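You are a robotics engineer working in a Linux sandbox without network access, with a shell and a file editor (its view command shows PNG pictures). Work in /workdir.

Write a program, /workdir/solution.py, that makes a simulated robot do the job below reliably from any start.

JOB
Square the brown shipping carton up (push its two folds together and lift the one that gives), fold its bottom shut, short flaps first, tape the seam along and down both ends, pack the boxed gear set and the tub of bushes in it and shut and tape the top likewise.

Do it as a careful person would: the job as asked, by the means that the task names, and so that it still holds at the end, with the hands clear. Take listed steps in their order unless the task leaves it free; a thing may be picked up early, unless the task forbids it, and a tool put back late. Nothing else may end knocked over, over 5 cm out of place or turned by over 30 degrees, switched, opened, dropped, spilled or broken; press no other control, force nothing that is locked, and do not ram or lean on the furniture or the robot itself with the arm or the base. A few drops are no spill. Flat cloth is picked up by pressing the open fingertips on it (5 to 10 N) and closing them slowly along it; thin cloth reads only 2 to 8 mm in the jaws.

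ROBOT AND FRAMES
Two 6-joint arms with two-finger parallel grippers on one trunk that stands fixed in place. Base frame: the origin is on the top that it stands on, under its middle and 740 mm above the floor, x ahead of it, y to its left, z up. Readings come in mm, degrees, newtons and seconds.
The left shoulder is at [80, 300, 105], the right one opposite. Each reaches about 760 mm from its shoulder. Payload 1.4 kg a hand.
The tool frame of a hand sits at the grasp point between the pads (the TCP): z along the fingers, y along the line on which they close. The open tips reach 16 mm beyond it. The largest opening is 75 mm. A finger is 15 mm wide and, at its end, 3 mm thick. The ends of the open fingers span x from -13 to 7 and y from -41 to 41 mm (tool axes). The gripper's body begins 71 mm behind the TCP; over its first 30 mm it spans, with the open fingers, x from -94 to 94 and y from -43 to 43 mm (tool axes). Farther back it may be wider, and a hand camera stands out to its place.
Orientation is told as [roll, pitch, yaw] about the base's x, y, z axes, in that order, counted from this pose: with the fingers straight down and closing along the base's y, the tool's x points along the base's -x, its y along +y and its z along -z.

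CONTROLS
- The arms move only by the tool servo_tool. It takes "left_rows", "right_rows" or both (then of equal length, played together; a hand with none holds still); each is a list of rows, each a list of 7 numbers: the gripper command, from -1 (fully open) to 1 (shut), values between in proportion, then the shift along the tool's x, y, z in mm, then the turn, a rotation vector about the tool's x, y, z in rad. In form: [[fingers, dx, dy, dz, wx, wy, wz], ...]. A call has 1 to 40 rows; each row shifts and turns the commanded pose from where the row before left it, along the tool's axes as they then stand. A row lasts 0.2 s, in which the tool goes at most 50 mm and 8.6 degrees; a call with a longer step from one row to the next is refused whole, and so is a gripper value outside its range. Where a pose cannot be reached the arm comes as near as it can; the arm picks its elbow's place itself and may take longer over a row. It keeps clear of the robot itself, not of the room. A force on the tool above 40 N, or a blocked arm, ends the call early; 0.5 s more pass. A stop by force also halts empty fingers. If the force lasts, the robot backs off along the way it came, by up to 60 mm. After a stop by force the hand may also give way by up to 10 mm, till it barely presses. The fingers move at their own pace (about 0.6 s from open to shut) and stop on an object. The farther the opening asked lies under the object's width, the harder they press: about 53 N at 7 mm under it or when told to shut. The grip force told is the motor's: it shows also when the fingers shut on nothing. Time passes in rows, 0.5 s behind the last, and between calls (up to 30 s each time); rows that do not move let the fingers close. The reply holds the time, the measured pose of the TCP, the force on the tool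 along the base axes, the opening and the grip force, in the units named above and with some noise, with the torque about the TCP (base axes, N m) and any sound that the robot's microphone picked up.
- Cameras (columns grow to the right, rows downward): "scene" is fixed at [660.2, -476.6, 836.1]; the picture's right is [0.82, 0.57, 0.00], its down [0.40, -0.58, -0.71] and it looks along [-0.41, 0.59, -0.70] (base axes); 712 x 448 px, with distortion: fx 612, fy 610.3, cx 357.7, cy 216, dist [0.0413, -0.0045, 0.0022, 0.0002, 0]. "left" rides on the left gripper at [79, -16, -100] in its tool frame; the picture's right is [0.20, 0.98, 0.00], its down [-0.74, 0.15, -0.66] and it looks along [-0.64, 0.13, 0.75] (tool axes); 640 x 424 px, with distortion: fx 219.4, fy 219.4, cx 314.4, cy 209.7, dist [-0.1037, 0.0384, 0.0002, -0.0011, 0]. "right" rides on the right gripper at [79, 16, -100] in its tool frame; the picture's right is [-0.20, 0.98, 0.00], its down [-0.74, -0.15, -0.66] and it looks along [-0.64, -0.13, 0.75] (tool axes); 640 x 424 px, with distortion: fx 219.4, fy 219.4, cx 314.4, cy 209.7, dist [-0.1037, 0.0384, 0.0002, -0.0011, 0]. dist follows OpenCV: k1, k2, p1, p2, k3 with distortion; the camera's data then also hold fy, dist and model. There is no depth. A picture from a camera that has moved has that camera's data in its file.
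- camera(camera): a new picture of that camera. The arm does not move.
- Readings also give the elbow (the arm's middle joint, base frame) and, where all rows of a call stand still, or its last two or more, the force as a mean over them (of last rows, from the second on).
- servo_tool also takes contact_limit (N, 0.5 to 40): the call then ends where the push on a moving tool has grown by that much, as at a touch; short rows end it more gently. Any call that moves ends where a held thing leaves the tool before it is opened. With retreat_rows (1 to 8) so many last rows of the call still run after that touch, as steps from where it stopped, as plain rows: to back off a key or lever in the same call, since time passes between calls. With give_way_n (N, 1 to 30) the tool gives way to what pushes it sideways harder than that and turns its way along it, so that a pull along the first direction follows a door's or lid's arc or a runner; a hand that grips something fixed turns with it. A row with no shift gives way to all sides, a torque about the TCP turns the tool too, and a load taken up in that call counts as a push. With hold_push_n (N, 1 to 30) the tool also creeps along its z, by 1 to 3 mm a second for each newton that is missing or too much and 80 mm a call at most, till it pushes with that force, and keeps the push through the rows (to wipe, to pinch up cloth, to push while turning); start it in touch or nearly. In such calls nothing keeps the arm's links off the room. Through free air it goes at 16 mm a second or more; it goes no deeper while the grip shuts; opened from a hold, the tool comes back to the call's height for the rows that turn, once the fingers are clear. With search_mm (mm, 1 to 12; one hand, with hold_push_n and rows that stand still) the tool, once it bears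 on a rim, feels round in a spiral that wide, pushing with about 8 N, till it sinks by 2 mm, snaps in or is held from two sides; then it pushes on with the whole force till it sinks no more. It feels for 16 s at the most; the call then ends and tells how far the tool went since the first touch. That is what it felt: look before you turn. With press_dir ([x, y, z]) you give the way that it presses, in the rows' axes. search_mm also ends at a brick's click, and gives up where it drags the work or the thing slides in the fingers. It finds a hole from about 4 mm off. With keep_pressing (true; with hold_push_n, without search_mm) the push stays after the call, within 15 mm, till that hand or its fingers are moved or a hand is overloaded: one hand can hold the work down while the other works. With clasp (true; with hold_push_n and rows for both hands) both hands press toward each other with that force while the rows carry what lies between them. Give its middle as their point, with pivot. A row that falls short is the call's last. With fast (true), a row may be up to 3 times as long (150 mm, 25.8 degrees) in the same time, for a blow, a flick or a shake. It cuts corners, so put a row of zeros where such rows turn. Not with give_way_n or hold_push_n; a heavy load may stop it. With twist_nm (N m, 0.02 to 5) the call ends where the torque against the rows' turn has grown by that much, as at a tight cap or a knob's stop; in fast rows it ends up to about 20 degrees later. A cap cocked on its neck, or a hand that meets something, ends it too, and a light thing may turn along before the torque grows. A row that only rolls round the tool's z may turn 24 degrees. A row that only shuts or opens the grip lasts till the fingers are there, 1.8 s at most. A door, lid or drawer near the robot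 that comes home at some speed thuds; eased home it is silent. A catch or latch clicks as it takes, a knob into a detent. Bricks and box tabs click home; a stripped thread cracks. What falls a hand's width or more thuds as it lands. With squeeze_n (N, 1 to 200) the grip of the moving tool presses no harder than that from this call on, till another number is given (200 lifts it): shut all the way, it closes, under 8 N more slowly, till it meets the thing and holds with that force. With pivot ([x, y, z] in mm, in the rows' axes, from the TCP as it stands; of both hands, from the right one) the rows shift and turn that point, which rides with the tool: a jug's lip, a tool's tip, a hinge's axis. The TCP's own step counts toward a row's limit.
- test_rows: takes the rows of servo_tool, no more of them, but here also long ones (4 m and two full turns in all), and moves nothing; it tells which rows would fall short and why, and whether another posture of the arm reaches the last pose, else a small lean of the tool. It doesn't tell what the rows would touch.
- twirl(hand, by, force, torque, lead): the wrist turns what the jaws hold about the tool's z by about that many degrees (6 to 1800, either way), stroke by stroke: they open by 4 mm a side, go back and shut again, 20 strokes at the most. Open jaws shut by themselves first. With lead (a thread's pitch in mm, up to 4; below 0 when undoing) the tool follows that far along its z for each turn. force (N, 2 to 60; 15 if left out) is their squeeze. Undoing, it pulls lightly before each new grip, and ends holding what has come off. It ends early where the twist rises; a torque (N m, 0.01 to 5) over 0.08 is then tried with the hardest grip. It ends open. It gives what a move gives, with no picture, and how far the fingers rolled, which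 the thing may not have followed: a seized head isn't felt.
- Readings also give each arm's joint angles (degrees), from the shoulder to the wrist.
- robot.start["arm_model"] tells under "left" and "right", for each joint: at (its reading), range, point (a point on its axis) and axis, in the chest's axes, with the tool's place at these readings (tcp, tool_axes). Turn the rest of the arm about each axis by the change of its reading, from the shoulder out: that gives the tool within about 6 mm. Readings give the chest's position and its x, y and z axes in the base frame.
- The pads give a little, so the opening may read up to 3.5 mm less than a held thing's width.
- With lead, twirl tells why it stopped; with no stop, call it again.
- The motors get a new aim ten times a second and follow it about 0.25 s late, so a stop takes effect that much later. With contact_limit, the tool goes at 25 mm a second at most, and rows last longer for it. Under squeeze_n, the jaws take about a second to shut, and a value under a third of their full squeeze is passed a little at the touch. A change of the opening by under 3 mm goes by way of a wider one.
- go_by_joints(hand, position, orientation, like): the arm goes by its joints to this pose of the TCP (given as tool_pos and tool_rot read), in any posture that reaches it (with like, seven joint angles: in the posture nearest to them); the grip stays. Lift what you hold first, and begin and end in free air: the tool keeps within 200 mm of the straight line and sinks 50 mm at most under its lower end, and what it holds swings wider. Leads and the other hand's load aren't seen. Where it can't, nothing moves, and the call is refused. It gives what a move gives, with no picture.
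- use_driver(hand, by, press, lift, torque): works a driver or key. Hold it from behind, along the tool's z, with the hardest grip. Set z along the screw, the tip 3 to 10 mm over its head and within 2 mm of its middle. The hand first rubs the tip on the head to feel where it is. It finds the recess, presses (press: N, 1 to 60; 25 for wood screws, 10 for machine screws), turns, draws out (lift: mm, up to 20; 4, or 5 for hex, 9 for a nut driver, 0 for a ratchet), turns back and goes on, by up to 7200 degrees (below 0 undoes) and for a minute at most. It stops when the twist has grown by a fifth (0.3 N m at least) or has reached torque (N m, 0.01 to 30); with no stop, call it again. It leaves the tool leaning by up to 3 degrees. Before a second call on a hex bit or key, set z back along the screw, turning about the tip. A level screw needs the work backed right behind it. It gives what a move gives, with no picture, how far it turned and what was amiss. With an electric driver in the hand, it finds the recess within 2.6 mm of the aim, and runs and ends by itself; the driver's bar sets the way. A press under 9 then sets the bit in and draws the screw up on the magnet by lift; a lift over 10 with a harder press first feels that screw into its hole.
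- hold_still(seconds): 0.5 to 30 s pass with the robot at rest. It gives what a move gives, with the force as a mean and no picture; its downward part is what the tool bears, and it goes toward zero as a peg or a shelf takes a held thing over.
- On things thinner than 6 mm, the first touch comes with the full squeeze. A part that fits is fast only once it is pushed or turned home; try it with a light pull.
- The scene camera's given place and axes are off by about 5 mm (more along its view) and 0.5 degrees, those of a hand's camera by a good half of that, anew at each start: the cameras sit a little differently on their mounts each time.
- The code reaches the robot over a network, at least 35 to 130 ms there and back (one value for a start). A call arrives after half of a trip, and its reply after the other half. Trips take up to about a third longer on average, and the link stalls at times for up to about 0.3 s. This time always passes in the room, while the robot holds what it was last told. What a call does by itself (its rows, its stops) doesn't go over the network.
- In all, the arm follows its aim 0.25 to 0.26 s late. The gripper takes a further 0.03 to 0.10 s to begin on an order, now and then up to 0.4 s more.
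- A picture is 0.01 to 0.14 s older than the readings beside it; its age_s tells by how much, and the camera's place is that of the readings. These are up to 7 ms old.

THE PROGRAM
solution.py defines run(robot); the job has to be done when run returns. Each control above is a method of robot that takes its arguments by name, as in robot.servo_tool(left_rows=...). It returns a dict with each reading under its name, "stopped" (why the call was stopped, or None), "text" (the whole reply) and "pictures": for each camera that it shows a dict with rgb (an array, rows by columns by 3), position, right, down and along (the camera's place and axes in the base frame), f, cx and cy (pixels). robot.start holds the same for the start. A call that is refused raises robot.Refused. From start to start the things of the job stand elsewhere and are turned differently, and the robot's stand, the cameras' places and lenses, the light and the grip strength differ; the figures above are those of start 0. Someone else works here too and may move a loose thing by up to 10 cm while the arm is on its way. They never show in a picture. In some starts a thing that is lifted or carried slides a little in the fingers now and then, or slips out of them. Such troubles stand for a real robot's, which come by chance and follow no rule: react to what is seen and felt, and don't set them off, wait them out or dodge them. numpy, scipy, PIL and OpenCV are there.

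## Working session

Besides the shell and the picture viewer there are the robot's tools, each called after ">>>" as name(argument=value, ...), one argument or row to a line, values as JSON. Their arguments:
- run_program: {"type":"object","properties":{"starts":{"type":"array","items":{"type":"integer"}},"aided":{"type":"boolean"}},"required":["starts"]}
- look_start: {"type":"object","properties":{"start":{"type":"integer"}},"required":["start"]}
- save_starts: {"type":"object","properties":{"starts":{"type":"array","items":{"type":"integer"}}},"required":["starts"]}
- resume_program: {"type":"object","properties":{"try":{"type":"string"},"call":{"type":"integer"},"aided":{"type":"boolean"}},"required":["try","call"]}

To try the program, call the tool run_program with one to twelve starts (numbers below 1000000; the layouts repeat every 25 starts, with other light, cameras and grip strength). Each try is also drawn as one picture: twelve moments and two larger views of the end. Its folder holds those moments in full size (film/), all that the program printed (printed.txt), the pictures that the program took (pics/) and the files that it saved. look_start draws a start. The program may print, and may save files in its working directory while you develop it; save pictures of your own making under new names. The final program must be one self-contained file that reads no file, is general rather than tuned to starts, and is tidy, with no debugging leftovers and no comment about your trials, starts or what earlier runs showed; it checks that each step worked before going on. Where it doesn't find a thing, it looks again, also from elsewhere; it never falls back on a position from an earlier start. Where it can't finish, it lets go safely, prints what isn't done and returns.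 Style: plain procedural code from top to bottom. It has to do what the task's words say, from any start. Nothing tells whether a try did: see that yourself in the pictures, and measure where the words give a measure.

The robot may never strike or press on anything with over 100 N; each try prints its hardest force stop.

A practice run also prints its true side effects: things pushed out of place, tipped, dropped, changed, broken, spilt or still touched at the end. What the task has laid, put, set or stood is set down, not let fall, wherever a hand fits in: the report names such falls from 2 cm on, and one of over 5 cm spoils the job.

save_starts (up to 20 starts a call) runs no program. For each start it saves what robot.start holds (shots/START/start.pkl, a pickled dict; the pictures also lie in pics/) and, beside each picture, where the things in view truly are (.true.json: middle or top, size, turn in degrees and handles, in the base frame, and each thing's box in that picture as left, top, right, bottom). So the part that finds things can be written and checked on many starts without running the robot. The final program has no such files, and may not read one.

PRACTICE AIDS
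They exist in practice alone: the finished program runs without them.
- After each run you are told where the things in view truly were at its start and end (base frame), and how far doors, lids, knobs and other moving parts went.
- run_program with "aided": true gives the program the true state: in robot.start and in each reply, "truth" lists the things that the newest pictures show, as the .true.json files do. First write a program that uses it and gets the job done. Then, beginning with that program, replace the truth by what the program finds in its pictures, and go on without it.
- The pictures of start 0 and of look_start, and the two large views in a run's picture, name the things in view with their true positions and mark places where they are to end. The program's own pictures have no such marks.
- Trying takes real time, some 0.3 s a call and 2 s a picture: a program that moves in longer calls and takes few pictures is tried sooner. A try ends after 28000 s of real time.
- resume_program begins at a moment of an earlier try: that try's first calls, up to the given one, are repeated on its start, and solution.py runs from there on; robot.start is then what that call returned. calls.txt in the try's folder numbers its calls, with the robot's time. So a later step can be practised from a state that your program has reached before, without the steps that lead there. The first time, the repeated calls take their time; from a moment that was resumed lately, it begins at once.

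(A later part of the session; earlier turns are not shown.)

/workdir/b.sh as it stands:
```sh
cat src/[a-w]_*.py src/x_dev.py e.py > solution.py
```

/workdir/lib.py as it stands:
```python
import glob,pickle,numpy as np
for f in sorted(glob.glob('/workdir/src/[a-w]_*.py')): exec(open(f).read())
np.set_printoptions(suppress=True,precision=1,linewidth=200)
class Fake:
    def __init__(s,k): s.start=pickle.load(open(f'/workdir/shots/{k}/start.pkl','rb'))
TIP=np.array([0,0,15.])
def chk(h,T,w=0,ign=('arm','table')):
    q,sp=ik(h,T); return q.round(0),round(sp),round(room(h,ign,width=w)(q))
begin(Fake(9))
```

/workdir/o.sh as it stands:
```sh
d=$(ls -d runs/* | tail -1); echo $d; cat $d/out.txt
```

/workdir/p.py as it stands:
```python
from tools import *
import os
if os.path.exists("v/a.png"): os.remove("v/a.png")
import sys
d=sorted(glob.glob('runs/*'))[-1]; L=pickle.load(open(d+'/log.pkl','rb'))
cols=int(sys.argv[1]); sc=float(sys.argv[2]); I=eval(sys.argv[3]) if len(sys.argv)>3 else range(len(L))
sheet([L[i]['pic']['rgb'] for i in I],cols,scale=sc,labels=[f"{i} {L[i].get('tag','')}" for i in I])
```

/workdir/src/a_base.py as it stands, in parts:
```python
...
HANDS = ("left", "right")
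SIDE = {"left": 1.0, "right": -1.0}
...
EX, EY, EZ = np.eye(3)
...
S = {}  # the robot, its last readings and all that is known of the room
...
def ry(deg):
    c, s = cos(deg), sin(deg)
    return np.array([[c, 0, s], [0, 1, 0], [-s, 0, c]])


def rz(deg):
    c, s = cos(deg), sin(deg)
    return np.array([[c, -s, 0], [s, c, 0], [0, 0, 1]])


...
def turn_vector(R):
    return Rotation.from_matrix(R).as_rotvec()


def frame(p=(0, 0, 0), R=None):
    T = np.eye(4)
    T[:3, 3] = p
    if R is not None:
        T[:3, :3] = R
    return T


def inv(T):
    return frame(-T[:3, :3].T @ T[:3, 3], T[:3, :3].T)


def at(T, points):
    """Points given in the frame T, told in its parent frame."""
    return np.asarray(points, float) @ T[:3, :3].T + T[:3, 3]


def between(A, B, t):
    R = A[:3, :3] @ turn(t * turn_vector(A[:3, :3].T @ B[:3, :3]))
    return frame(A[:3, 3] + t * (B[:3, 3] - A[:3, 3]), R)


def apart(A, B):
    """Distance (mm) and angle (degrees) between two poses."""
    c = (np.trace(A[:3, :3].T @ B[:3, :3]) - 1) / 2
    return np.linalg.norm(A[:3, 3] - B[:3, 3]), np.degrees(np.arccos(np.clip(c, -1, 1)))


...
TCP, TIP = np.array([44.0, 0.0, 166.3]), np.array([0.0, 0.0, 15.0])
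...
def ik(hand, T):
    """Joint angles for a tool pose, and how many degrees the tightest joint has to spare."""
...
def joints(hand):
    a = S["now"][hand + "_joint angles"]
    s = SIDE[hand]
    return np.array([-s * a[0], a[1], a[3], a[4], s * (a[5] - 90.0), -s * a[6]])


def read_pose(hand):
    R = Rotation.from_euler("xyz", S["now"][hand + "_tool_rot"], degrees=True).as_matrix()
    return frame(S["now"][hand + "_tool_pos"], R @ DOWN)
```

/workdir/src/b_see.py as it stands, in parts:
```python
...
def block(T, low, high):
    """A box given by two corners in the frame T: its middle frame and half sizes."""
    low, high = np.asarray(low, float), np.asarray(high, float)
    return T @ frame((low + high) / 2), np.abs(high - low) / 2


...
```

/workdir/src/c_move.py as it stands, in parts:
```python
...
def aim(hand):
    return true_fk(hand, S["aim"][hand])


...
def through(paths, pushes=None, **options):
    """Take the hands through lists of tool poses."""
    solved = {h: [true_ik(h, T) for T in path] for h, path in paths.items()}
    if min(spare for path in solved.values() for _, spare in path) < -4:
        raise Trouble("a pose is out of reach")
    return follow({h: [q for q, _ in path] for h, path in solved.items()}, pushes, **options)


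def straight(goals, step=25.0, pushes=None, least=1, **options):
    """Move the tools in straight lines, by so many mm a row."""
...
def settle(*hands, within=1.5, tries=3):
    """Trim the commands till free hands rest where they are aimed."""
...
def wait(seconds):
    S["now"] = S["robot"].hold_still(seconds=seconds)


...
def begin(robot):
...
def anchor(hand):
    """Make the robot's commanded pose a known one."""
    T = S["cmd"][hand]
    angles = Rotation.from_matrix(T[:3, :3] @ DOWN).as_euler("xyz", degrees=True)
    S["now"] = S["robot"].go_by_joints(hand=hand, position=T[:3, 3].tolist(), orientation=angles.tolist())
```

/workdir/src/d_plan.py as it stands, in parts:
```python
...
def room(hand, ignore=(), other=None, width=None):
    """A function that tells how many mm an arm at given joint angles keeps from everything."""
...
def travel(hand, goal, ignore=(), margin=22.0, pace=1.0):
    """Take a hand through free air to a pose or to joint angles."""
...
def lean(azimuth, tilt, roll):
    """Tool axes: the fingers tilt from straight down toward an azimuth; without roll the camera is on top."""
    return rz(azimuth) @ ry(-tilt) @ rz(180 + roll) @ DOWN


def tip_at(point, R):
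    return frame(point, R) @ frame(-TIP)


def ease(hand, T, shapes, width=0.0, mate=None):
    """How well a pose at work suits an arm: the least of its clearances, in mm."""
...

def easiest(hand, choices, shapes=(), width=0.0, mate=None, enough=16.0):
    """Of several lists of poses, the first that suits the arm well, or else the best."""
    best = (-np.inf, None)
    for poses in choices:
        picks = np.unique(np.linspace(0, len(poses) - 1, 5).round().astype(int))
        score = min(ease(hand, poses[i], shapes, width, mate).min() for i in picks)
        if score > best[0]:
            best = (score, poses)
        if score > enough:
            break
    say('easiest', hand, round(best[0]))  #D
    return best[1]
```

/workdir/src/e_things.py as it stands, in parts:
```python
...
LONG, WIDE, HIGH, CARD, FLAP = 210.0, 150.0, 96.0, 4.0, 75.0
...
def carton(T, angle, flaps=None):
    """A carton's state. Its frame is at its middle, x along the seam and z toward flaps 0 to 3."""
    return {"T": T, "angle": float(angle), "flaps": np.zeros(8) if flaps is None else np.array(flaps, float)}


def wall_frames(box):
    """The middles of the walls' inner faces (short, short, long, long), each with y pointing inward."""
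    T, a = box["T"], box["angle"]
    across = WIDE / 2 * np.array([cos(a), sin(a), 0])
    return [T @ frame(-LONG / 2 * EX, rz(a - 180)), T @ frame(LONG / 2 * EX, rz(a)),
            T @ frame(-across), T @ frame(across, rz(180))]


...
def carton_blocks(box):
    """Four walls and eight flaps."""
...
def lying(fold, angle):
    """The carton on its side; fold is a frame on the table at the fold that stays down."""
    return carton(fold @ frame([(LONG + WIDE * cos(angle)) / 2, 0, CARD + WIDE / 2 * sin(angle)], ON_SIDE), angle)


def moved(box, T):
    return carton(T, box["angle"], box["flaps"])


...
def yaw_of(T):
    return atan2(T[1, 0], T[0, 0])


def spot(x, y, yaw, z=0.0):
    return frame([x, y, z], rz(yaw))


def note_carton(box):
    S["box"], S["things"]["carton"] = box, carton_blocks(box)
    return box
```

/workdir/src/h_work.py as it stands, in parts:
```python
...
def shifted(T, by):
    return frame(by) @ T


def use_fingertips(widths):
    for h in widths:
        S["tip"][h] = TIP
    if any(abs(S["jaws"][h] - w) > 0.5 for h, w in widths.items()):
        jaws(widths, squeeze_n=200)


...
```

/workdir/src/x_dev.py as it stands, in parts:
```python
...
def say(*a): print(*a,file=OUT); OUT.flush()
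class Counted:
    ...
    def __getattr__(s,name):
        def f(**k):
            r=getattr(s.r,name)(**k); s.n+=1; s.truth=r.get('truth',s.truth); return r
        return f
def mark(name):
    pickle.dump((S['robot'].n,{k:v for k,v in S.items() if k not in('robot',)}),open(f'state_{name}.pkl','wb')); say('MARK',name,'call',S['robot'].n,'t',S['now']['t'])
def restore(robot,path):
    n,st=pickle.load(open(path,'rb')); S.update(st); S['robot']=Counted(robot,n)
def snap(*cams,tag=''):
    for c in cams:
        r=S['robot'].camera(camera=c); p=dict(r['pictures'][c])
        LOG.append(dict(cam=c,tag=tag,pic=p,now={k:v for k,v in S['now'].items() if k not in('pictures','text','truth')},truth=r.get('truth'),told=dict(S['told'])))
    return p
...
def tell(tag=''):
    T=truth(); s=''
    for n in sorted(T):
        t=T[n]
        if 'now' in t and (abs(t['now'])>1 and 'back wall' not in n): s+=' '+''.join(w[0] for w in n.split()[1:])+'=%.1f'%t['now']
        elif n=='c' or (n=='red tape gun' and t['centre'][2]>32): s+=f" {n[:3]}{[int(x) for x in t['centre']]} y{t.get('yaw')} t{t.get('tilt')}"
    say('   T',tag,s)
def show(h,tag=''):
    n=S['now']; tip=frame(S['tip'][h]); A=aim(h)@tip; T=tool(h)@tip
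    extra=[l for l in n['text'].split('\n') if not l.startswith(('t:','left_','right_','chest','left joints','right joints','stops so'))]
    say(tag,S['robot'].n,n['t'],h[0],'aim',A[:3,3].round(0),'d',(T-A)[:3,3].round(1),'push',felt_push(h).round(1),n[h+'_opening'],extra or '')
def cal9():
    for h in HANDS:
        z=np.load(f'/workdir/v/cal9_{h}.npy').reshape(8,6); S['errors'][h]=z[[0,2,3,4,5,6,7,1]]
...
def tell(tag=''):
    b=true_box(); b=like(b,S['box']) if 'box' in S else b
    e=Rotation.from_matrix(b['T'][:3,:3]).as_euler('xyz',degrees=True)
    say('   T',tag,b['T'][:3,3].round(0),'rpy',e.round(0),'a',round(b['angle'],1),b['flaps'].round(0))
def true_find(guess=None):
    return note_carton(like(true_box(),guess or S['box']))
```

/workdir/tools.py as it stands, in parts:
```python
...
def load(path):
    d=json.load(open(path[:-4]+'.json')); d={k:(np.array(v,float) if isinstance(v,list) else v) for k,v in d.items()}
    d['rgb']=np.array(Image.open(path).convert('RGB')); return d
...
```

View /workdir/v/a.png

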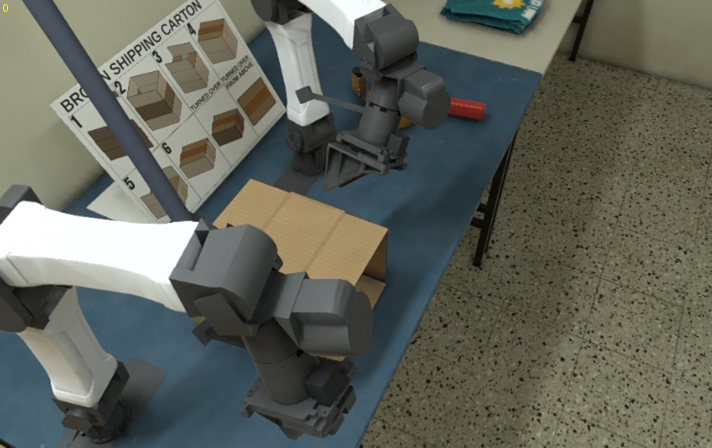

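```bash
cd /workdir && cat >> lib.py <<'E'
import itertools
def search(h,pts,boxes,azs,tilts,rolls,width=0,top=6,daz=None):
    out=[]
    shapes=[carton_blocks(b) if isinstance(b,dict) else b for b in boxes]
    daz=daz if daz is not None else [0]*len(pts)
    for az,t,r in itertools.product(azs,tilts,rolls):
        worst=None
        for p,sh,d in zip(pts,shapes,daz):
            T=tip_at(p,lean(az+d,t,r))
            if ik(h,T)[1]<0: worst=None;break
            e=ease(h,T,sh,width); worst=e if worst is None else np.minimum(worst,e)
        if worst is not None: out.append((round(worst.min()),az,t,r,worst.round(0)))
    out.sort(key=lambda o:-o[0])
    for o in out[:top]: print('  ',h,*o)
E
cat > t7.py <<'E'
exec(open('lib.py').read())
def stand_(x,y,yaw,z=123,f=None): return carton(spot(x,y,yaw,z),90,f)
def walls(path,ks,dz=0):
    for h in HANDS:
        k=max(ks,key=lambda k:SIDE[h]*wall_frames(path[0])[k][1,3])
        pts=[at(wall_frames(b)[k],[0,-4,dz]) for b in path]
        search(h,pts,path,-SIDE[h]*np.arange(45,136,15),(30,40,50,60,70),(-135,-90,-45,0,45,90,135,180),top=4)
print('back to middle'); walls([stand_(205,125,90),stand_(215,0,90,135)],(0,1),-20)
F=[85,85,0,0,0,0,0,0]
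print('yaw 90-45'); walls([stand_(225,0,90,f=F),stand_(225,0,45,f=F)],(0,1),-10)
print('yaw 45-0'); walls([stand_(225,0,45,f=F),stand_(225,-70,0,f=F)],(2,3),-10)
print('passive'); 
b=lying(spot(205,-105,90),90); p=[b,moved(b,shifted(b['T'],[0,125,76])),moved(b,frame([205,125,155],ry(-45)@b['T'][:3,:3])),moved(b,frame([205,125,123],ry(-90)@b['T'][:3,:3]))]
search('left',[at(wall_frames(c)[1],[0,-4,0]) for c in p],p,-np.arange(30,136,15),(30,40,50,60,70),range(-180,180,30))
print('driver')
for y in (0,30,60,90,125,150):
  for z in (79,155):
    c=moved(b,shifted(b['T'],[0,y,z-79]))
    print(y,z,[(t,round(ease('right',tip_at(at(wall_frames(c)[0],[0,-4,0]),lean(90,t,180)),carton_blocks(c),60).min())) for t in (45,55,65,75,90)],[(r,round(ease('right',tip_at(at(wall_frames(c)[0],[0,-4,0]),lean(90,90,r)),carton_blocks(c),60).min())) for r in (90,135,225,270)])
E
python3 t7.py
```

```text
back to middle
   left 21 -60.0 40 -90 [ 31. 112. 129.  21.  23.]
   left 16 -75.0 50 -45 [ 16. 158.  99.  37.  25.]
   left 15 -45.0 40 -90 [ 36.  92. 129.  31.  15.]
   left 15 -45.0 50 -90 [ 31.  92. 122.  15.  25.]
   right 37 75.0 60 90 [ 38.  62. 114.  77.  37.]
   right 34 105.0 60 45 [ 47. 139.  81.  92.  34.]
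   right 32 105.0 70 45 [ 32. 149.  60.  69.  35.]
   right 31 60.0 50 90 [ 41.  47. 122.  84.  31.]
yaw 90-45
   left 37 -105.0 60 0 [ 45. 179.  81.  94.  37.]
   left 34 -105.0 60 -45 [ 47. 178.  91.  94.  34.]
   left 32 -105.0 50 0 [ 45. 174.  99.  95.  32.]
   left 31 -90.0 60 -90 [ 51. 174. 124.  62.  31.]
   right 24 45.0 60 135 [ 29.  61. 123.  70.  24.]
   right 24 90.0 60 -135 [ 31.  98. 103.  69.  24.]
   right 21 60.0 60 135 [ 28.  95. 122.  43.  21.]
   right 21 75.0 60 -135 [ 28.  79. 103.  40.  21.]
yaw 45-0
   left 24 -45.0 60 -135 [ 32.  30. 123.  84.  24.]
   left 24 -90.0 60 135 [ 34.  96. 103.  86.  24.]
   left 18 -60.0 50 -90 [ 36.  50. 132.  85.  18.]
   left 18 -75.0 50 90 [ 32.  68. 132.  84.  18.]
   right 24 105.0 50 0 [ 24. 170.  99.  84.  26.]
   right 21 90.0 70 45 [ 31. 174.  70.  54.  21.]
   right 21 105.0 60 45 [ 21. 170.  91.  63.  28.]
   right 19 105.0 60 0 [ 19. 171.  81.  83.  37.]
passive
   left 15 -45 40 -90 [ 15.  84. 105.  44.  15.]
   left 9 -30 40 -90 [  9.  73. 105.  33.   9.]
   left 8 -60 40 -90 [  8. 106. 105.  27.  23.]
   left 7 -60 30 -120 [ 12. 110. 112.  19.   7.]
   left 6 -45 30 -120 [ 19.  86. 112.  39.   6.]
   left 6 -45 40 -120 [ 22.  81. 106.  21.   6.]
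driver
0 79 [(45, 11), (55, 20), (65, 28), (75, 21), (90, -22)] [(90, -62), (135, -30), (225, -76), (270, -234)]
0 155 [(45, 11), (55, 20), (65, 28), (75, 25), (90, -4)] [(90, -6), (135, -6), (225, -9), (270, -24)]
30 79 [(45, 11), (55, 20), (65, 28), (75, 13), (90, -20)] [(90, -59), (135, -29), (225, -64), (270, -202)]
30 155 [(45, 11), (55, 20), (65, 28), (75, 34), (90, 3)] [(90, 4), (135, 7), (225, -8), (270, -23)]
60 79 [(45, 11), (55, 20), (65, 28), (75, 12), (90, -15)] [(90, -54), (135, -26), (225, -51), (270, -151)]
60 155 [(45, 11), (55, 20), (65, 28), (75, 34), (90, 6)] [(90, 7), (135, 10), (225, -6), (270, -20)]
90 79 [(45, 11), (55, 20), (65, 28), (75, 15), (90, -14)] [(90, -47), (135, -22), (225, -40), (270, -110)]
90 155 [(45, 11), (55, 20), (65, 28), (75, 34), (90, 10)] [(90, 12), (135, 15), (225, -1), (270, -15)]
125 79 [(45, 11), (55, 20), (65, 28), (75, 21), (90, -14)] [(90, -39), (135, -17), (225, -30), (270, -78)]
125 155 [(45, 11), (55, 20), (65, 28), (75, 34), (90, 17)] [(90, 20), (135, 22), (225, 6), (270, -6)]
150 79 [(45, 11), (55, 20), (65, 28), (75, 21), (90, -14)] [(90, -32), (135, -12), (225, -24), (270, -62)]
150 155 [(45, 11), (55, 20), (65, 28), (75, 34), (90, 24)] [(90, 25), (135, 29), (225, 13), (270, 2)]
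```

```bash
cd /workdir && cat > t7.py <<'E'
exec(open('lib.py').read())
def drv(p,lam,phi,roll=180,az=90): return tip_at(p,rz(az-90)@ry(lam)@lean(90,90-phi,roll))
for x in (205,235):
 for roll in (180,0):
  for y in (-100,-40,20):
    for z in (55,79,123,160):
        print(x,roll,y,z,' | '.join(' '.join('%4d'%max(-99,ease('right',drv([x,y,z],lam,phi,roll),[block(frame([x,y,z]),[-130,0,-130],[130,9,130])],55).min()) for lam in (-90,-67,-45,-22,0,22,45,67,90)) for phi in (20,35)))
E
python3 t7.py
```

```text
205 180 -100 55  -99  -99  -25   -4    9   17   16   10  -36 |  -99  -41  -10   13   14   14   14   -1  -51
205 180 -100 79  -99  -57  -14    5   26   26   16   10  -44 |  -99  -24    0   14   14   14   14  -11  -58
205 180 -100 123  -93  -18    5   25   31   26   16   -6  -60 |  -41   -5   14   14   14   14   12  -29  -72
205 180 -100 160  -38   -3   22   31   31   26   16  -23  -75 |  -20   11   14   14   14   14   -4  -45  -85
205 180 -40 55  -99  -80  -21   -2    9   17   23    6  -36 |  -99  -23   -2   14   14   14   14   14  -59
205 180 -40 79  -99  -31  -12    6   22   31   23    6  -23 |  -99  -16    6   14   14   14   14   14  -65
205 180 -40 123  -35  -13    5   24   31   31   23    6   -6 |  -25    0   14   14   14   14   14   14  -79
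205 180 -40 160  -20    2   22   31   31   31   23    6   -6 |  -14   14   14   14   14   14   14    0  -91
205 180 20 55  -99  -23   -2    5    9   17   30   21  -24 |  -77    2   14   14   14   14   14   14  -70
205 180 20 79  -76   -9    3   18   31   31   31   23  -13 |  -56    6   14   14   14   14   14   14  -76
205 180 20 123  -12    0   17   31   31   31   31   23   11 |   -9   14   14   14   14   14   14   14  -89
205 180 20 160   -4   13   31   31   31   31   31   23   15 |    6   14   14   14   14   14   14   14  -99
205 0 -100 55  -99  -85  -23   -9    4   -6  -10  -18  -34 |  -99  -67  -26   -3   12   17    8   -1  -34
205 0 -100 79  -99  -30  -19   -4   10   15   13    5  -16 |  -99  -38  -16    4   12   17   26    0  -32
205 0 -100 123  -30  -19   -5    9   15   15   21   -2  -38 |  -40  -16    2   12   12   17   10  -20  -50
205 0 -100 160  -17   -4    9   18   15   15   11  -23  -59 |  -20    0   18   12   12   17   -8  -39  -67
205 0 -40 55  -99  -84  -28  -38  -64  -90  -99  -99  -89 |  -99  -84  -22  -32  -44  -48  -42  -15  -35
205 0 -40 79  -99  -43  -18  -38  -64  -90  -99  -99  -66 |  -99  -32  -15  -32  -44  -48  -42  -15  -37
205 0 -40 123  -22  -16  -10  -38  -64  -90  -99  -99  -11 |  -34  -16  -12  -32  -44  -48  -42  -15  -54
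205 0 -40 160  -12   -4  -10  -38  -64  -90  -99  -99   -3 |  -19    0  -12  -32  -44  -48  -42  -15  -70
205 0 20 55  -88  -52  -22  -57  -91  -99  -91  -34  -66 |  -99  -24  -24  -52  -72  -89  -99  -99  -38
205 0 20 79  -65  -25  -22  -57  -91  -99  -91  -34  -47 |  -80  -11  -24  -52  -72  -89  -99  -99  -46
205 0 20 123  -11   -1  -22  -57  -91  -99  -91  -34   -6 |  -13   -2  -24  -52  -72  -89  -99  -99  -62
205 0 20 160    1    6  -22  -57  -91  -99  -91  -34   13 |   -5    8  -24  -52  -72  -89  -99  -99  -76
235 180 -100 55  -99  -46  -21    4    9   17   17   11  -46 |  -99  -37   -8   14   14   14   14  -13  -62
235 180 -100 79  -99  -34  -11   13   31   25   17    1  -54 |  -99  -26    1   14   14   14   14  -21  -68
235 180 -100 123  -40  -14    8   31   31   25   17  -17  -68 |  -40   -5   14   14   14   14    4  -38  -81
235 180 -100 160  -21    2   25   31   31   25   12  -33  -82 |  -21   10   14   14   14   14  -12  -53  -94
235 180 -40 55  -99  -48  -14    5    9   17   20    4  -25 |  -99  -20    1   14   14   14   14   14  -69
235 180 -40 79  -99  -25   -7   13   31   31   20    4  -13 |  -99  -15    9   14   14   14   14   13  -75
235 180 -40 123  -29  -10    9   30   31   31   20    4  -10 |  -23    0   14   14   14   14   14   -3  -88
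235 180 -40 160  -17    4   25   31   31   31   20    4  -10 |  -13   14   14   14   14   14   14  -19  -99
235 180 20 55  -91  -18    3    5    9   17   30   17  -15 |  -75    4   14   14   14   14   14   13  -81
235 180 20 79  -68   -4    8   25   31   31   31   17   -4 |  -55    7   14   14   14   14   14   13  -86
235 180 20 123  -11    4   21   31   31   31   31   17    9 |   -8   14   14   14   14   14   14   13  -98
235 180 20 160    0   16   31   31   31   31   31   17    9 |    7   14   14   14   14   14   14   13  -99
235 0 -100 55  -99  -38  -10   -6    4   -6  -10  -19  -34 |  -99  -59  -17    6   18   18    8   -1  -35
235 0 -100 79  -91  -16   -6    8   20   17   13    4  -26 |  -99  -31   -9   14   18   22   28   -7  -41
235 0 -100 123  -17   -8    4   19   20   21   22   -8  -46 |  -36  -14    8   18   18   22    6  -26  -58
235 0 -100 160   -9    2   17   23   20   21    9  -27  -64 |  -20    2   23   18   18   22  -11  -43  -73
235 0 -40 55  -99  -52  -10  -31  -54  -76  -99  -99  -68 |  -99  -41  -12  -22  -33  -36  -28   -2  -38
235 0 -40 79  -75  -22   -5  -31  -54  -76  -99  -99  -49 |  -99  -22   -6  -22  -33  -36  -28   -2  -46
235 0 -40 123  -12   -5   -5  -31  -54  -76  -99  -99  -10 |  -25  -10   -4  -22  -33  -36  -28   -2  -62
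235 0 -40 160   -3    4   -5  -31  -54  -76  -99  -99  -10 |  -14    3   -4  -22  -33  -36  -28  -14  -76
235 0 20 55  -71  -37  -18  -52  -84  -99  -99  -44  -52 |  -90  -15  -18  -44  -63  -77  -86  -83  -47
235 0 20 79  -52  -14  -18  -52  -84  -99  -99  -44  -36 |  -67   -3  -18  -44  -63  -77  -86  -83  -54
235 0 20 123   -7    7  -18  -52  -84  -99  -99  -44   -1 |  -11    3  -18  -44  -63  -77  -86  -83  -69
235 0 20 160    9   13  -18  -52  -84  -99  -99  -44   17 |    0   11  -18  -44  -63  -77  -86  -83  -82
```

```bash
cd /workdir && python3 - <<'E'
s=open('src/d_plan.py').read()
s=s[:s.index('def easiest')]+'''def touching(point, R, way, width=0.0):
    """The pose in which the fingertips, moving that way, just meet a face through the point."""
    corners = np.array([[x, y, 16.0] for x in (-12, 7) for y in (-width / 2 - 3, width / 2 + 3)]) - TIP
    return tip_at(point - (corners @ R.T @ way).max() * way, R)


def easiest(hand, choices, path, shapes, width=0.0, mates=None, enough=20.0):
    """The first choice whose path(choice) suits the arm well among the shapes at each pose, or else the best."""
    best = (-np.inf, None)
    for choice in choices:
        poses = path(choice)
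        score = min(2.0 * ik(hand, T)[1] for T in poses)
        for T, near, mate in zip(poses, shapes, mates or [None] * len(poses)):
            if score > best[0]:
                score = min(score, ease(hand, T, near, width, mate).min())
        if score > best[0]:
            best = (score, choice)
        if score > enough:
            break
    say('easiest', hand, round(best[0]), best[1])  #D
    return best[1]


def leans(azimuths, tilts, rolls):
    """All blends of these angles, those that stand early in the lists first."""
    ranked = sorted(np.ndindex(len(azimuths), len(tilts), len(rolls)), key=sum)
    return [(azimuths[i], tilts[j], rolls[k]) for i, j, k in ranked]
'''
open('src/d_plan.py','w').write(s)
open('src/i_turn.py','w').write('''

# ---------------------------------------------------------------- moving the carton between both hands

CLASP = 6.0  # newtons


def facing_walls(box, pair):
    """Which of two opposite walls is on each hand's side."""
    return {h: max(pair, key=lambda k: SIDE[h] * wall_frames(box)[k][1, 3]) for h in HANDS}


def clasp(pair, way, point=(0, 0, 0), driver=None):
    """Take the carton by two opposite walls through a list of poses.

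    The hands press on a line through the point (carton's frame). With driver, the right hand
    has its fingers spread, starts with these axes and turns with the carton.
    """
    box = S["box"]
    boxes = [box] + [moved(box, T) for T in way]
    picks = np.linspace(0, len(way), 4).round().astype(int)
    shapes = [carton_blocks(boxes[i]) for i in picks]
    widths = {"left": 0.0, "right": 0.0 if driver is None else 52.0}
    paths, inward = {}, {}
    for h, k in facing_walls(box, pair).items():
        local = at(inv(wall_frames(box)[k]) @ box["T"], point) * [1, 0, 1] - CARD * EY
        points = [at(wall_frames(b)[k], local) for b in boxes]
        inward[h] = [wall_frames(b)[k][:3, 1] for b in boxes]
        if widths[h]:
            axes = [(b["T"] @ inv(box["T"]))[:3, :3] @ driver for b in boxes]
        else:
            s = SIDE[h]
            choices = leans(-s * np.array([90, 75, 105, 60, 45, 120]), (58, 50, 40), s * np.array([-90, -45, 0, 135, -135, 90]))
            best = easiest(h, choices, lambda c: [touching(points[i], lean(*c), inward[h][i]) for i in picks], shapes)
            axes = [lean(*best)] * len(boxes)
        paths[h] = [touching(p, R, n, widths[h]) for p, R, n in zip(points, axes, inward[h])]
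    use_fingertips(widths)
    for h in HANDS:
        travel(h, shifted(paths[h][0], -18 * inward[h][0]), margin=14)
    settle(*HANDS, within=3.0)
    straight({h: shifted(paths[h][0], 2 * inward[h][0]) for h in HANDS}, 5)
    straight({h: paths[h][0] for h in HANDS}, 5, {h: CLASP * inward[h][0] for h in HANDS}, least=3)
    show('left'); show('right'); tell()  #D
    through({h: paths[h][1:] for h in HANDS}, {h: CLASP * np.array(inward[h][1:]) for h in HANDS})
    show('left'); show('right'); tell()  #D
    through({h: [shifted(paths[h][-1], -d * inward[h][-1]) for d in (0, 0, 4, 10, 20)] for h in HANDS},
            {h: [f * CLASP * inward[h][-1] for f in (0.5, 0.1, 0, 0, 0)] for h in HANDS})
    note_carton(boxes[-1])


def glide(A, B, step=12.0):
    """Poses from A to B, starting and ending gently."""
    far, angle = apart(A, B)
    n = int(max(far / step, angle / (step / 2.5))) + 2
    return [between(A, B, t) for t in np.cumsum(np.r_[0.5, np.ones(n - 2), 0.5]) / (n - 1)]


def carry(pair, x, y, by=0.0):
    """Move the carton to a place and turn it by so many degrees."""
    T = S["box"]["T"]
    goal = frame([x, y, T[2, 3]], rz(by) @ T[:3, :3])
    clasp(pair, [shifted(T, 5 * EZ)] + glide(shifted(T, 6 * EZ), shifted(goal, 6 * EZ)) + [goal], 22 * T[2, :3])


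def quarter_turn(pair, sign, x):
    """Lift the carton, turn it a quarter round the line between the hands and set it down."""
    box = S["box"]
    T = box["T"]

    def raised(t, gap):
        R = ry(90 * sign * t) @ T[:3, :3]
        low = min(B[2, 3] - np.abs(B[2, :3]) @ half for B, half in carton_blocks(moved(box, frame(R=R))))
        return frame([T[0, 3] + t * (x - T[0, 3]), T[1, 3], gap - low], R)

    way = [raised(0, g) for g in (4, 10)] + [raised(t, 16) for t in np.linspace(0, 1, 21)] + [raised(1, g) for g in (10, 5, 0)]
    clasp(pair, way, driver=ry(21 - 45 * sign) @ lean(90, 62, 180))
''')
E
cat > e.py <<'E'
def trial(robot):
    restore(robot,'/workdir/runs/027_start9/state_sq.pkl')
    true_find()
    carry((0,1),212,110,90-yaw_of(S['box']['T'])); snap('scene'); tell(); true_find()
    quarter_turn((0,1),-1,235); snap('scene'); tell(); true_find()
    carry((0,1),225,0,90-yaw_of(S['box']['T'])); snap('scene'); tell(); true_find()
    mark('stood')
E
sh b.sh
```

```text
(no output)
```

>>> resume_program(
  try="027_start9",
  call=70,
  aided=true,
)

```text
start 9: the program ran to its end; ended at 190 s after 33 calls; force stops 0; side effects: none; picture: runs/028_start9/film.png
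truly, at the start (base frame, mm): brown shipping carton middle [215.0, 140.0, 2.0], turned 90.0 degrees; boxed gear set middle [346.0, -104.0, 18.0], turned 88.0 degrees; brown shipping carton inside top [257.0, 140.0, 79.0], turned 90.0 degrees; tub of bushes middle [132.0, -51.0, 19.0], turned 80.0 degrees; brown shipping carton back bottom flap middle [301.0, 290.0, 11.0], turned to 0.0 degrees (shut 90.0, open 0.0); blue plug middle [325.0, -444.0, 7.0], turned -90.0 degrees; brown shipping carton back wall middle [215.0, 290.0, 11.0], turned to 178.0 degrees (shut 90.0, open 0.0); brown shipping carton front bottom flap middle [301.0, 140.0, 2.0], turned to 0.0 degrees (shut 90.0, open 0.0); brown shipping carton left bottom flap middle [297.0, 110.0, 8.0], turned to 0.0 degrees (shut 90.0, open 0.0); blue plug middle [325.0, -496.0, 7.0], turned -90.0 degrees; brown shipping carton left wall middle [215.0, 110.0, 8.0], turned to 2.0 degrees (shut 90.0, open 0.0); brown shipping carton back top flap middle [129.0, 290.0, 11.0], turned to 0.0 degrees (shut 90.0, open 0.0); blue motor lead middle [201.0, -470.0, 3.0]; brown shipping carton front top flap middle [129.0, 140.0, 2.0], turned to 0.0 degrees (shut 90.0, open 0.0); brown shipping carton left top flap middle [133.0, 110.0, 8.0], turned to 0.0 degrees (shut 90.0, open 0.0); red tape gun middle [186.0, 541.0, 29.0], turned -170.0 degrees
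truly, at the end (base frame, mm): brown shipping carton middle [219.0, -53.0, 2.0], turned 92.0 degrees; boxed gear set middle [349.0, -310.0, 18.0], turned 88.0 degrees; brown shipping carton inside top [261.0, -52.0, 79.0], turned 92.0 degrees; tub of bushes middle [248.0, -336.0, 19.0], turned 80.0 degrees; brown shipping carton right wall middle [213.0, 96.0, 64.0], turned to 54.8 degrees (shut 90.0, open 0.0); brown shipping carton left wall middle [221.0, -117.0, 66.0], turned to 54.8 degrees (shut 90.0, open 0.0); brown shipping carton right bottom flap middle [296.0, 99.0, 64.0], turned to 1.0 degrees (shut 90.0, open 0.0); brown shipping carton right top flap middle [131.0, 94.0, 64.0], turned to -0.0 degrees (shut 90.0, open 0.0); brown shipping carton left bottom flap middle [303.0, -113.0, 66.0], turned to 1.2 degrees (shut 90.0, open 0.0); brown shipping carton left top flap middle [138.0, -119.0, 66.0], turned to -0.0 degrees (shut 90.0, open 0.0); brown shipping carton back wall middle [216.0, 33.0, 128.0], turned to 125.2 degrees (shut 90.0, open 0.0); brown shipping carton back bottom flap middle [302.0, 36.0, 128.0], turned to 0.0 degrees (shut 90.0, open 0.0); brown shipping carton back top flap middle [129.0, 30.0, 128.0], turned to 0.0 degrees (shut 90.0, open 0.0); brown shipping carton front bottom flap middle [305.0, -50.0, 2.0], turned to 0.0 degrees (shut 90.0, open 0.0); brown shipping carton front top flap middle [132.0, -56.0, 2.0], turned to 0.4 degrees (shut 90.0, open 0.0); carton leaflet middle [-164.0, 215.0, 133.0], turned 90.0 degrees
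truly, parts that move: brown shipping carton back bottom flap turns from 90 (shut) to 0 (open) degrees: 0 at the start, 0 to 0 on the way, 0 at the end; brown shipping carton back wall turns from 90 (shut) to 0 (open) degrees: 178 at the start, 45 to 178 on the way, 125.2 at the end; brown shipping carton front bottom flap turns from 90 (shut) to 0 (open) degrees: 0 at the start, 0 to 0 on the way, 0 at the end; brown shipping carton left bottom flap turns from 90 (shut) to 0 (open) degrees: 0 at the start, 0 to 3.5 on the way, 1.2 at the end; brown shipping carton left wall turns from 90 (shut) to 0 (open) degrees: 2 at the start, 2 to 135 on the way, 54.8 at the end; brown shipping carton back top flap turns from 90 (shut) to 0 (open) degrees: 0 at the start, 0 to 0 on the way, 0 at the end; brown shipping carton front top flap turns from 90 (shut) to 0 (open) degrees: 0 at the start, 0 to 0.4 on the way, 0.4 at the end; brown shipping carton left top flap turns from 90 (shut) to 0 (open) degrees: 0 at the start, 0 to 0 on the way, -0 at the end
```

```bash
cd /workdir && sh o.sh; python3 p.py 3 0.6
```

```text
runs/028_start9
easiest left 22 (np.float64(-75.0), 40, np.float64(-45.0))
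easiest right 31 (np.float64(90.0), 58, np.float64(90.0))
 78 147.9 l aim [203. 107. 105.] d [0.5 0.2 1.7] push [ 0.4 -6.2 -0.7] 0.1 
 78 147.9 r aim [ 205. -120.   97.] d [-14.3   7.3  -7.6] push [  6.2 -38.2  34.6] 0.0 
   T  [204.  -6.  79.] rpy [90.  0. 91.] a 91.2 [ 1. -0.  0.  0. -0. -0.  0.  0.]
 79 151.2 l aim [212. 225. 104.] d [1.3 0.3 2.7] push [ 0.3 -7.2 -2.1] 0.1 
 79 151.2 r aim [212.  -2.  97.] d [-19.2 -11.3 -32. ] push [ 11.5 -10.1  19.5] 0.0 
   T  [213.  91.  75.] rpy [90. -6. 88.] a 48.4 [ 1. -0.  0.  0. -0. -0.  0.  0.]
   T  [213.  85.  69.] rpy [90.  0. 88.] a 60.6 [ 1. -0.  0.  0. -0. -0.  0.  0.]
easiest left 1 (np.float64(-90.0), 50, np.float64(-90.0))
 89 165.5 l aim [216. 171.  20.] d [-1.5 -5.8 10.3] push [ 0.  -5.2 -0.5] 0.1 
 89 165.5 r aim [209. -14. 124.] d [  3.   -4.  -12.2] push [ 10.7 -23.4  12.7] 51.4 
   T  [214.  78.  72.] rpy [90. -2. 90.] a 59.8 [ 1.  0.  0.  0. -0. -0.  0.  0.]
 90 171.3 l aim [285. 173. 131.] d [-11.3 -10.2   9.7] push [-0.6 -0.7 -1. ] 0.1 
 90 171.3 r aim [180. -14. 124.] d [ 11.6   6.6 -25.9] push [-15.2 -37.3  42.3] 51.5 
   T  [237.  61. 102.] rpy [ 90. -21.  75.] a 33.3 [ 1.  1.  0.  0. -0. -0.  0.  0.]
   T  [241.  58.  72.] rpy [90.  0. 72.] a 65.2 [ 1.  1.  0.  0. -0. -0.  0.  0.]
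easiest left 23 (np.float64(-90.0), 58, np.float64(-45.0))
easiest right 37 (np.float64(90.0), 58, np.float64(90.0))
 100 186.4 l aim [273. 158.  45.] d [-3.7 -1.7  8.1] push [ 0.4 -6.3 -0.1] 0.1 
 100 186.4 r aim [215. -24. 133.] d [  3.8  -3.4 -20. ] push [  7.6 -42.4  43.7] 0.2 
   T  [235.  54.  69.] rpy [90. -0. 74.] a 61.2 [ 1.  1.  0.  0. -0. -0.  0.  0.]
 101 188.8 l aim [225. 104.  46.] d [ 0.5 -3.1 12.2] push [ 1.4 -5.5 -0.1] 0.1 
 101 188.8 r aim [225. -83. 132.] d [  1.    6.1 -13.5] push [  3.4 -51.4  47.2] 0.2 
   T  [217. -10.  65.] rpy [90. -0. 92.] a 54.8 [ 1.  1.  0.  0. -0. -0.  0.  0.]
   T  [217. -10.  65.] rpy [90. -0. 92.] a 54.8 [ 1.  1.  0.  0. -0. -0.  0.  0.]
MARK stood call 103 t 190.3
real 75
```

View /workdir/v/a.png

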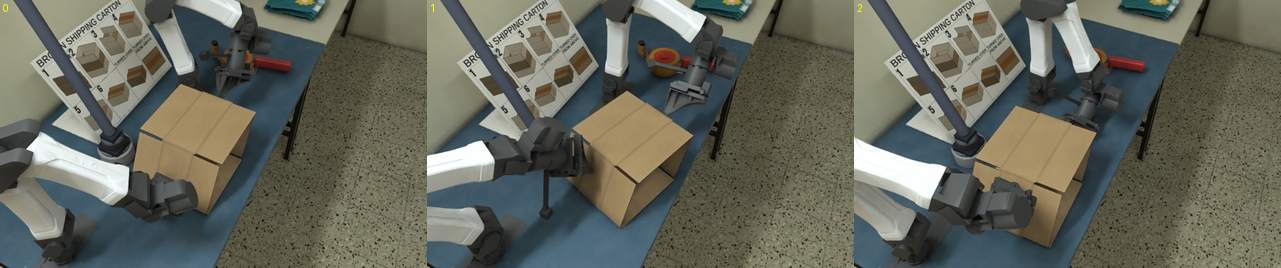

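```bash
cd /workdir && tail -n 22 runs/027_start9/calls.txt | cut -c1-150; cat > e.py <<'E'
def trial(robot):
    begin(Counted(robot)); cal9(); h='right'
    use_fingertips({h:0})
    P=tip_at([290,-200,-2],lean(90,50,90)); U=shifted(P,[0,0,40])
    travel(h,U); show(h)
    def F(): return np.round(S['now'][h+'_ft_force'])
    for what in ('none','left','wait','cam','big'):
        straight({h:P},8); straight({h:P},8,{h:-(20 if what=='big' else 12)*EZ},least=3); a=F()
        if what=='left': straight({'left':shifted(aim('left'),[0,0,10])})
        if what=='wait': wait(2)
        if what=='cam': snap('scene')
        b=F(); straight({h:P},8); c=F()
        straight({h:U},8,{h:np.zeros(3)}); say(what,a,b,c,(joints(h)-S['aim'][h]).round(1)); anchor(h)
E
sh b.sh
```

```text
49 69.8 s servo_tool
50 71.8 s servo_tool
51 73.4 s servo_tool
52 75.2 s servo_tool
53 76.7 s servo_tool
54 77.9 s servo_tool
55 79.3 s servo_tool
56 84.5 s servo_tool
57 95.1 s hold_still
58 97.7 s servo_tool
59 98.8 s servo_tool
60 100.0 s servo_tool
61 102.0 s servo_tool
62 103.6 s servo_tool
63 107.0 s servo_tool
64 108.2 s servo_tool
65 111.2 s servo_tool
66 114.0 s servo_tool
67 130.5 s hold_still
68 133.9 s servo_tool
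69 135.5 s servo_tool
70 135.6 s camera
```

>>> run_program(
  starts=[9],
  aided=true,
)

```text
start 9: the program ran to its end; ended at 38 s after 30 calls; force stops 0; side effects: none; picture: runs/029_start9/film.png
truly, at the start (base frame, mm): brown shipping carton middle [215.0, 140.0, 2.0], turned 90.0 degrees; boxed gear set middle [346.0, -104.0, 18.0], turned 88.0 degrees; brown shipping carton inside top [257.0, 140.0, 79.0], turned 90.0 degrees; tub of bushes middle [132.0, -51.0, 19.0], turned 80.0 degrees; brown shipping carton back bottom flap middle [301.0, 290.0, 11.0], turned to 0.0 degrees (shut 90.0, open 0.0); blue plug middle [325.0, -444.0, 7.0], turned -90.0 degrees; brown shipping carton back wall middle [215.0, 290.0, 11.0], turned to 178.0 degrees (shut 90.0, open 0.0); brown shipping carton front bottom flap middle [301.0, 140.0, 2.0], turned to 0.0 degrees (shut 90.0, open 0.0); brown shipping carton left bottom flap middle [297.0, 110.0, 8.0], turned to 0.0 degrees (shut 90.0, open 0.0); blue plug middle [325.0, -496.0, 7.0], turned -90.0 degrees; brown shipping carton left wall middle [215.0, 110.0, 8.0], turned to 2.0 degrees (shut 90.0, open 0.0); brown shipping carton back top flap middle [129.0, 290.0, 11.0], turned to 0.0 degrees (shut 90.0, open 0.0); blue motor lead middle [201.0, -470.0, 3.0]; brown shipping carton front top flap middle [129.0, 140.0, 2.0], turned to 0.0 degrees (shut 90.0, open 0.0); brown shipping carton left top flap middle [133.0, 110.0, 8.0], turned to 0.0 degrees (shut 90.0, open 0.0); red tape gun middle [186.0, 541.0, 29.0], turned -170.0 degrees
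truly, at the end (base frame, mm): brown shipping carton middle [215.0, 140.0, 2.0], turned 90.0 degrees; boxed gear set middle [346.0, -104.0, 18.0], turned 88.0 degrees; brown shipping carton inside top [257.0, 140.0, 79.0], turned 90.0 degrees; tub of bushes middle [132.0, -51.0, 19.0], turned 80.0 degrees; brown shipping carton back bottom flap middle [301.0, 290.0, 11.0], turned to 0.0 degrees (shut 90.0, open 0.0); brown shipping carton back wall middle [215.0, 290.0, 11.0], turned to 178.0 degrees (shut 90.0, open 0.0); brown shipping carton front bottom flap middle [301.0, 140.0, 2.0], turned to 0.0 degrees (shut 90.0, open 0.0); brown shipping carton left bottom flap middle [297.0, 110.0, 8.0], turned to 0.0 degrees (shut 90.0, open 0.0); brown shipping carton left wall middle [215.0, 110.0, 8.0], turned to 2.0 degrees (shut 90.0, open 0.0); brown shipping carton back top flap middle [129.0, 290.0, 11.0], turned to 0.0 degrees (shut 90.0, open 0.0); brown shipping carton front top flap middle [129.0, 140.0, 2.0], turned to 0.0 degrees (shut 90.0, open 0.0); brown shipping carton left top flap middle [133.0, 110.0, 8.0], turned to 0.0 degrees (shut 90.0, open 0.0); red tape gun middle [186.0, 541.0, 29.0], turned -170.0 degrees
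truly, parts that move: brown shipping carton back bottom flap turns from 90 (shut) to 0 (open) degrees: 0 at the start, 0 to 0 on the way, 0 at the end; brown shipping carton back wall turns from 90 (shut) to 0 (open) degrees: 178 at the start, 178 to 178 on the way, 178 at the end; brown shipping carton front bottom flap turns from 90 (shut) to 0 (open) degrees: 0 at the start, 0 to 0 on the way, 0 at the end; brown shipping carton left bottom flap turns from 90 (shut) to 0 (open) degrees: 0 at the start, 0 to 0 on the way, 0 at the end; brown shipping carton left wall turns from 90 (shut) to 0 (open) degrees: 2 at the start, 2 to 2 on the way, 2 at the end; brown shipping carton back top flap turns from 90 (shut) to 0 (open) degrees: 0 at the start, 0 to 0 on the way, 0 at the end; brown shipping carton front top flap turns from 90 (shut) to 0 (open) degrees: 0 at the start, 0 to 0 on the way, 0 at the end; brown shipping carton left top flap turns from 90 (shut) to 0 (open) degrees: 0 at the start, 0 to 0 on the way, 0 at the end
```

```bash
cd /workdir && sh o.sh
```

```text
runs/029_start9
 2 4.1 r aim [ 290. -200.   38.] d [-0.5 -0.2 -0.9] push [ 0.3 -0.7  1.4] 0.0 
none [ 0. -2. 15.] [ 0. -2. 15.] [ 1. -0. 14.] [-0.2 -0.2  0.2 -0.9 -0.6 -0.7]
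left [ 1. -2. 14.] [ 0. -2. 14.] [ 1. -2. 15.] [-0.2  0.  -0.2 -0.4 -0.8 -0.9]
wait [-1. -3. 16.] [ 0. -3. 16.] [ 0. -2. 15.] [-0.5  0.1 -0.4 -0.2 -0.7 -1.2]
cam [ 1. -2. 16.] [ 1. -2. 16.] [ 2. -2. 16.] [-0.4  0.   0.  -0.6 -0.6 -1. ]
big [ 1. -4. 25.] [ 1. -4. 25.] [-0. -3. 24.] [-0.3 -0.3  0.1 -0.6 -0.9 -1.1]
real 38
```

```bash
cd /workdir && python3 - <<'E'
exec(open('lib.py').read())
for f in ('010_start9/state_flat','025_start9/state_open','025_start9/state_sq','026_start9/state_open','027_start9/state_sq'):
    n,st=pickle.load(open(f'runs/{f}.pkl','rb')); S.update(st)
    for h in HANDS:
        D=read_pose(h)@inv(S['cmd'][h]); print(f,h,(joints(h)-S['told'][h]).round(1),np.degrees(turn_vector(D[:3,:3])), at(D,[190,-110,0])-[190,-110,0])
E
cat runs/027_start9/printed.txt | head; ls runs/027_start9
```

```text
010_start9/state_flat left [ 0.3 -0.6  0.7 -0.8 -0.6  0.7] [-0.2 -1.2  0.3] [ 2.2 -0.4 -0.7]
010_start9/state_flat right [-0.2  0.9 -0.4 -0.4  1.4 -1. ] [ 1.4 -0.7  0.8] [2.1 1.4 1.7]
025_start9/state_open left [-0.5  0.7 -0.7 -0.8 -0.7 -1.1] [-0.8 -0.6  0.7] [10.4 -7.8  3.7]
025_start9/state_open right [ 10.1   2.   -5.2   6.5 -14.4   5.9] [-13.    2.3  -0.1] [ -6.1  -7.3 -13.9]
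025_start9/state_sq left [-0.2  0.6  1.6 -0.9  1.1 -0.7] [1.6 1.3 0.5] [ -2.3   6.8 -16.4]
025_start9/state_sq right [ 14.6   6.2 -11.4   9.3 -14.8   9.2] [-10.4   1.3   0.5] [-2.9  4.2 -4. ]
026_start9/state_open left [-0.6  0.9 -0.9 -0.5 -0.6 -1. ] [-0.7 -0.3  0.4] [ 7.5 -7.9  4. ]
026_start9/state_open right [ 10.    1.9  -4.9   6.5 -14.4   6. ] [-13.1   2.5  -0.1] [ -7.4  -8.  -14.8]
027_start9/state_sq left [-0.4  0.4  1.  -0.7  1.2 -0.5] [1.5 0.5 0.1] [ -0.6   5.9 -13.5]
027_start9/state_sq right [ 14.7   6.6 -11.7   9.6 -14.8   9.3] [-10.5   1.8   0.6] [-4.   4.2 -4.2]
calls.txt
film
film.png
log.pkl
out.txt
pics
printed.txt
solution.py
state_sq.pkl
```

```bash
cd /workdir && python3 - <<'E'
s=open('src/x_dev.py').read()
s=s.replace("s.truth=r.get('truth',s.truth); return r","""s.truth=r.get('truth',s.truth)
            extra=[l for l in r['text'].split('\\n') if not l.startswith(('t:','left_','right_','chest','left joints','right joints','stops so'))]
            if extra and name!='camera': say('  !',s.n,str(extra)[:400])
            return r""")
open('src/x_dev.py','w').write(s)
E
cat > e.py <<'E'
def trial(robot):
    begin(Counted(robot)); cal9(); h='right'
    use_fingertips({h:0})
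    def F(): return np.round(S['now'][h+'_ft_force'])
    for t in (30,42,52):
        P=tip_at([200,-120,-2],lean(82,t,90)); U=shifted(P,[0,0,50])
        travel(h,U)
        straight({h:P},8); straight({h:P},8,{h:[0,0,-16]},least=3); a=F(); q=S['told'][h].round(0); g=room(h,('table','arm'))(q)
        for i in range(5): straight({h:P},8)
        c=F()
        straight({h:U},8,{h:np.zeros(3)}); say(t,a,c,q,g,(joints(h)-S['aim'][h]).round(1)); anchor(h)
E
sh b.sh
```

```text
(no output)
```

>>> run_program(
  starts=[9],
  aided=true,
)

```text
start 9: the program ran to its end; ended at 19 s after 14 calls; force stops 0; side effects: none; picture: runs/030_start9/film.png
truly, at the start (base frame, mm): brown shipping carton middle [215.0, 140.0, 2.0], turned 90.0 degrees; boxed gear set middle [346.0, -104.0, 18.0], turned 88.0 degrees; brown shipping carton inside top [257.0, 140.0, 79.0], turned 90.0 degrees; tub of bushes middle [132.0, -51.0, 19.0], turned 80.0 degrees; brown shipping carton back bottom flap middle [301.0, 290.0, 11.0], turned to 0.0 degrees (shut 90.0, open 0.0); blue plug middle [325.0, -444.0, 7.0], turned -90.0 degrees; brown shipping carton back wall middle [215.0, 290.0, 11.0], turned to 178.0 degrees (shut 90.0, open 0.0); brown shipping carton front bottom flap middle [301.0, 140.0, 2.0], turned to 0.0 degrees (shut 90.0, open 0.0); brown shipping carton left bottom flap middle [297.0, 110.0, 8.0], turned to 0.0 degrees (shut 90.0, open 0.0); blue plug middle [325.0, -496.0, 7.0], turned -90.0 degrees; brown shipping carton left wall middle [215.0, 110.0, 8.0], turned to 2.0 degrees (shut 90.0, open 0.0); brown shipping carton back top flap middle [129.0, 290.0, 11.0], turned to 0.0 degrees (shut 90.0, open 0.0); blue motor lead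 middle [201.0, -470.0, 3.0]; brown shipping carton front top flap middle [129.0, 140.0, 2.0], turned to 0.0 degrees (shut 90.0, open 0.0); brown shipping carton left top flap middle [133.0, 110.0, 8.0], turned to 0.0 degrees (shut 90.0, open 0.0); red tape gun middle [186.0, 541.0, 29.0], turned -170.0 degrees
truly, at the end (base frame, mm): brown shipping carton middle [215.0, 140.0, 2.0], turned 90.0 degrees; boxed gear set middle [346.0, -104.0, 18.0], turned 88.0 degrees; brown shipping carton inside top [257.0, 140.0, 79.0], turned 90.0 degrees; tub of bushes middle [132.0, -51.0, 19.0], turned 80.0 degrees; brown shipping carton back bottom flap middle [301.0, 290.0, 11.0], turned to 0.0 degrees (shut 90.0, open 0.0); brown shipping carton back wall middle [215.0, 290.0, 11.0], turned to 178.0 degrees (shut 90.0, open 0.0); brown shipping carton front bottom flap middle [301.0, 140.0, 2.0], turned to 0.0 degrees (shut 90.0, open 0.0); brown shipping carton left bottom flap middle [297.0, 110.0, 8.0], turned to 0.0 degrees (shut 90.0, open 0.0); brown shipping carton left wall middle [215.0, 110.0, 8.0], turned to 2.0 degrees (shut 90.0, open 0.0); brown shipping carton left top flap middle [133.0, 110.0, 8.0], turned to 0.0 degrees (shut 90.0, open 0.0); brown shipping carton front top flap middle [129.0, 140.0, 2.0], turned to 0.0 degrees (shut 90.0, open 0.0); brown shipping carton back top flap middle [129.0, 290.0, 11.0], turned to 0.0 degrees (shut 90.0, open 0.0); red tape gun middle [186.0, 541.0, 29.0], turned -170.0 degrees
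truly, parts that move: brown shipping carton back bottom flap turns from 90 (shut) to 0 (open) degrees: 0 at the start, 0 to 0 on the way, 0 at the end; brown shipping carton back wall turns from 90 (shut) to 0 (open) degrees: 178 at the start, 178 to 178 on the way, 178 at the end; brown shipping carton front bottom flap turns from 90 (shut) to 0 (open) degrees: 0 at the start, 0 to 0 on the way, 0 at the end; brown shipping carton left bottom flap turns from 90 (shut) to 0 (open) degrees: 0 at the start, 0 to 0 on the way, 0 at the end; brown shipping carton left wall turns from 90 (shut) to 0 (open) degrees: 2 at the start, 2 to 2 on the way, 2 at the end; brown shipping carton back top flap turns from 90 (shut) to 0 (open) degrees: 0 at the start, 0 to 0 on the way, 0 at the end; brown shipping carton front top flap turns from 90 (shut) to 0 (open) degrees: 0 at the start, 0 to 0 on the way, 0 at the end; brown shipping carton left top flap turns from 90 (shut) to 0 (open) degrees: 0 at the start, 0 to 0 on the way, 0 at the end
The robot stopped short: ["right hand out of reach, approached as far as the arm can: row 3 (row 3: the arm would meet the robot's body; short by 14.0 mm and 3.0 degrees)"]
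```

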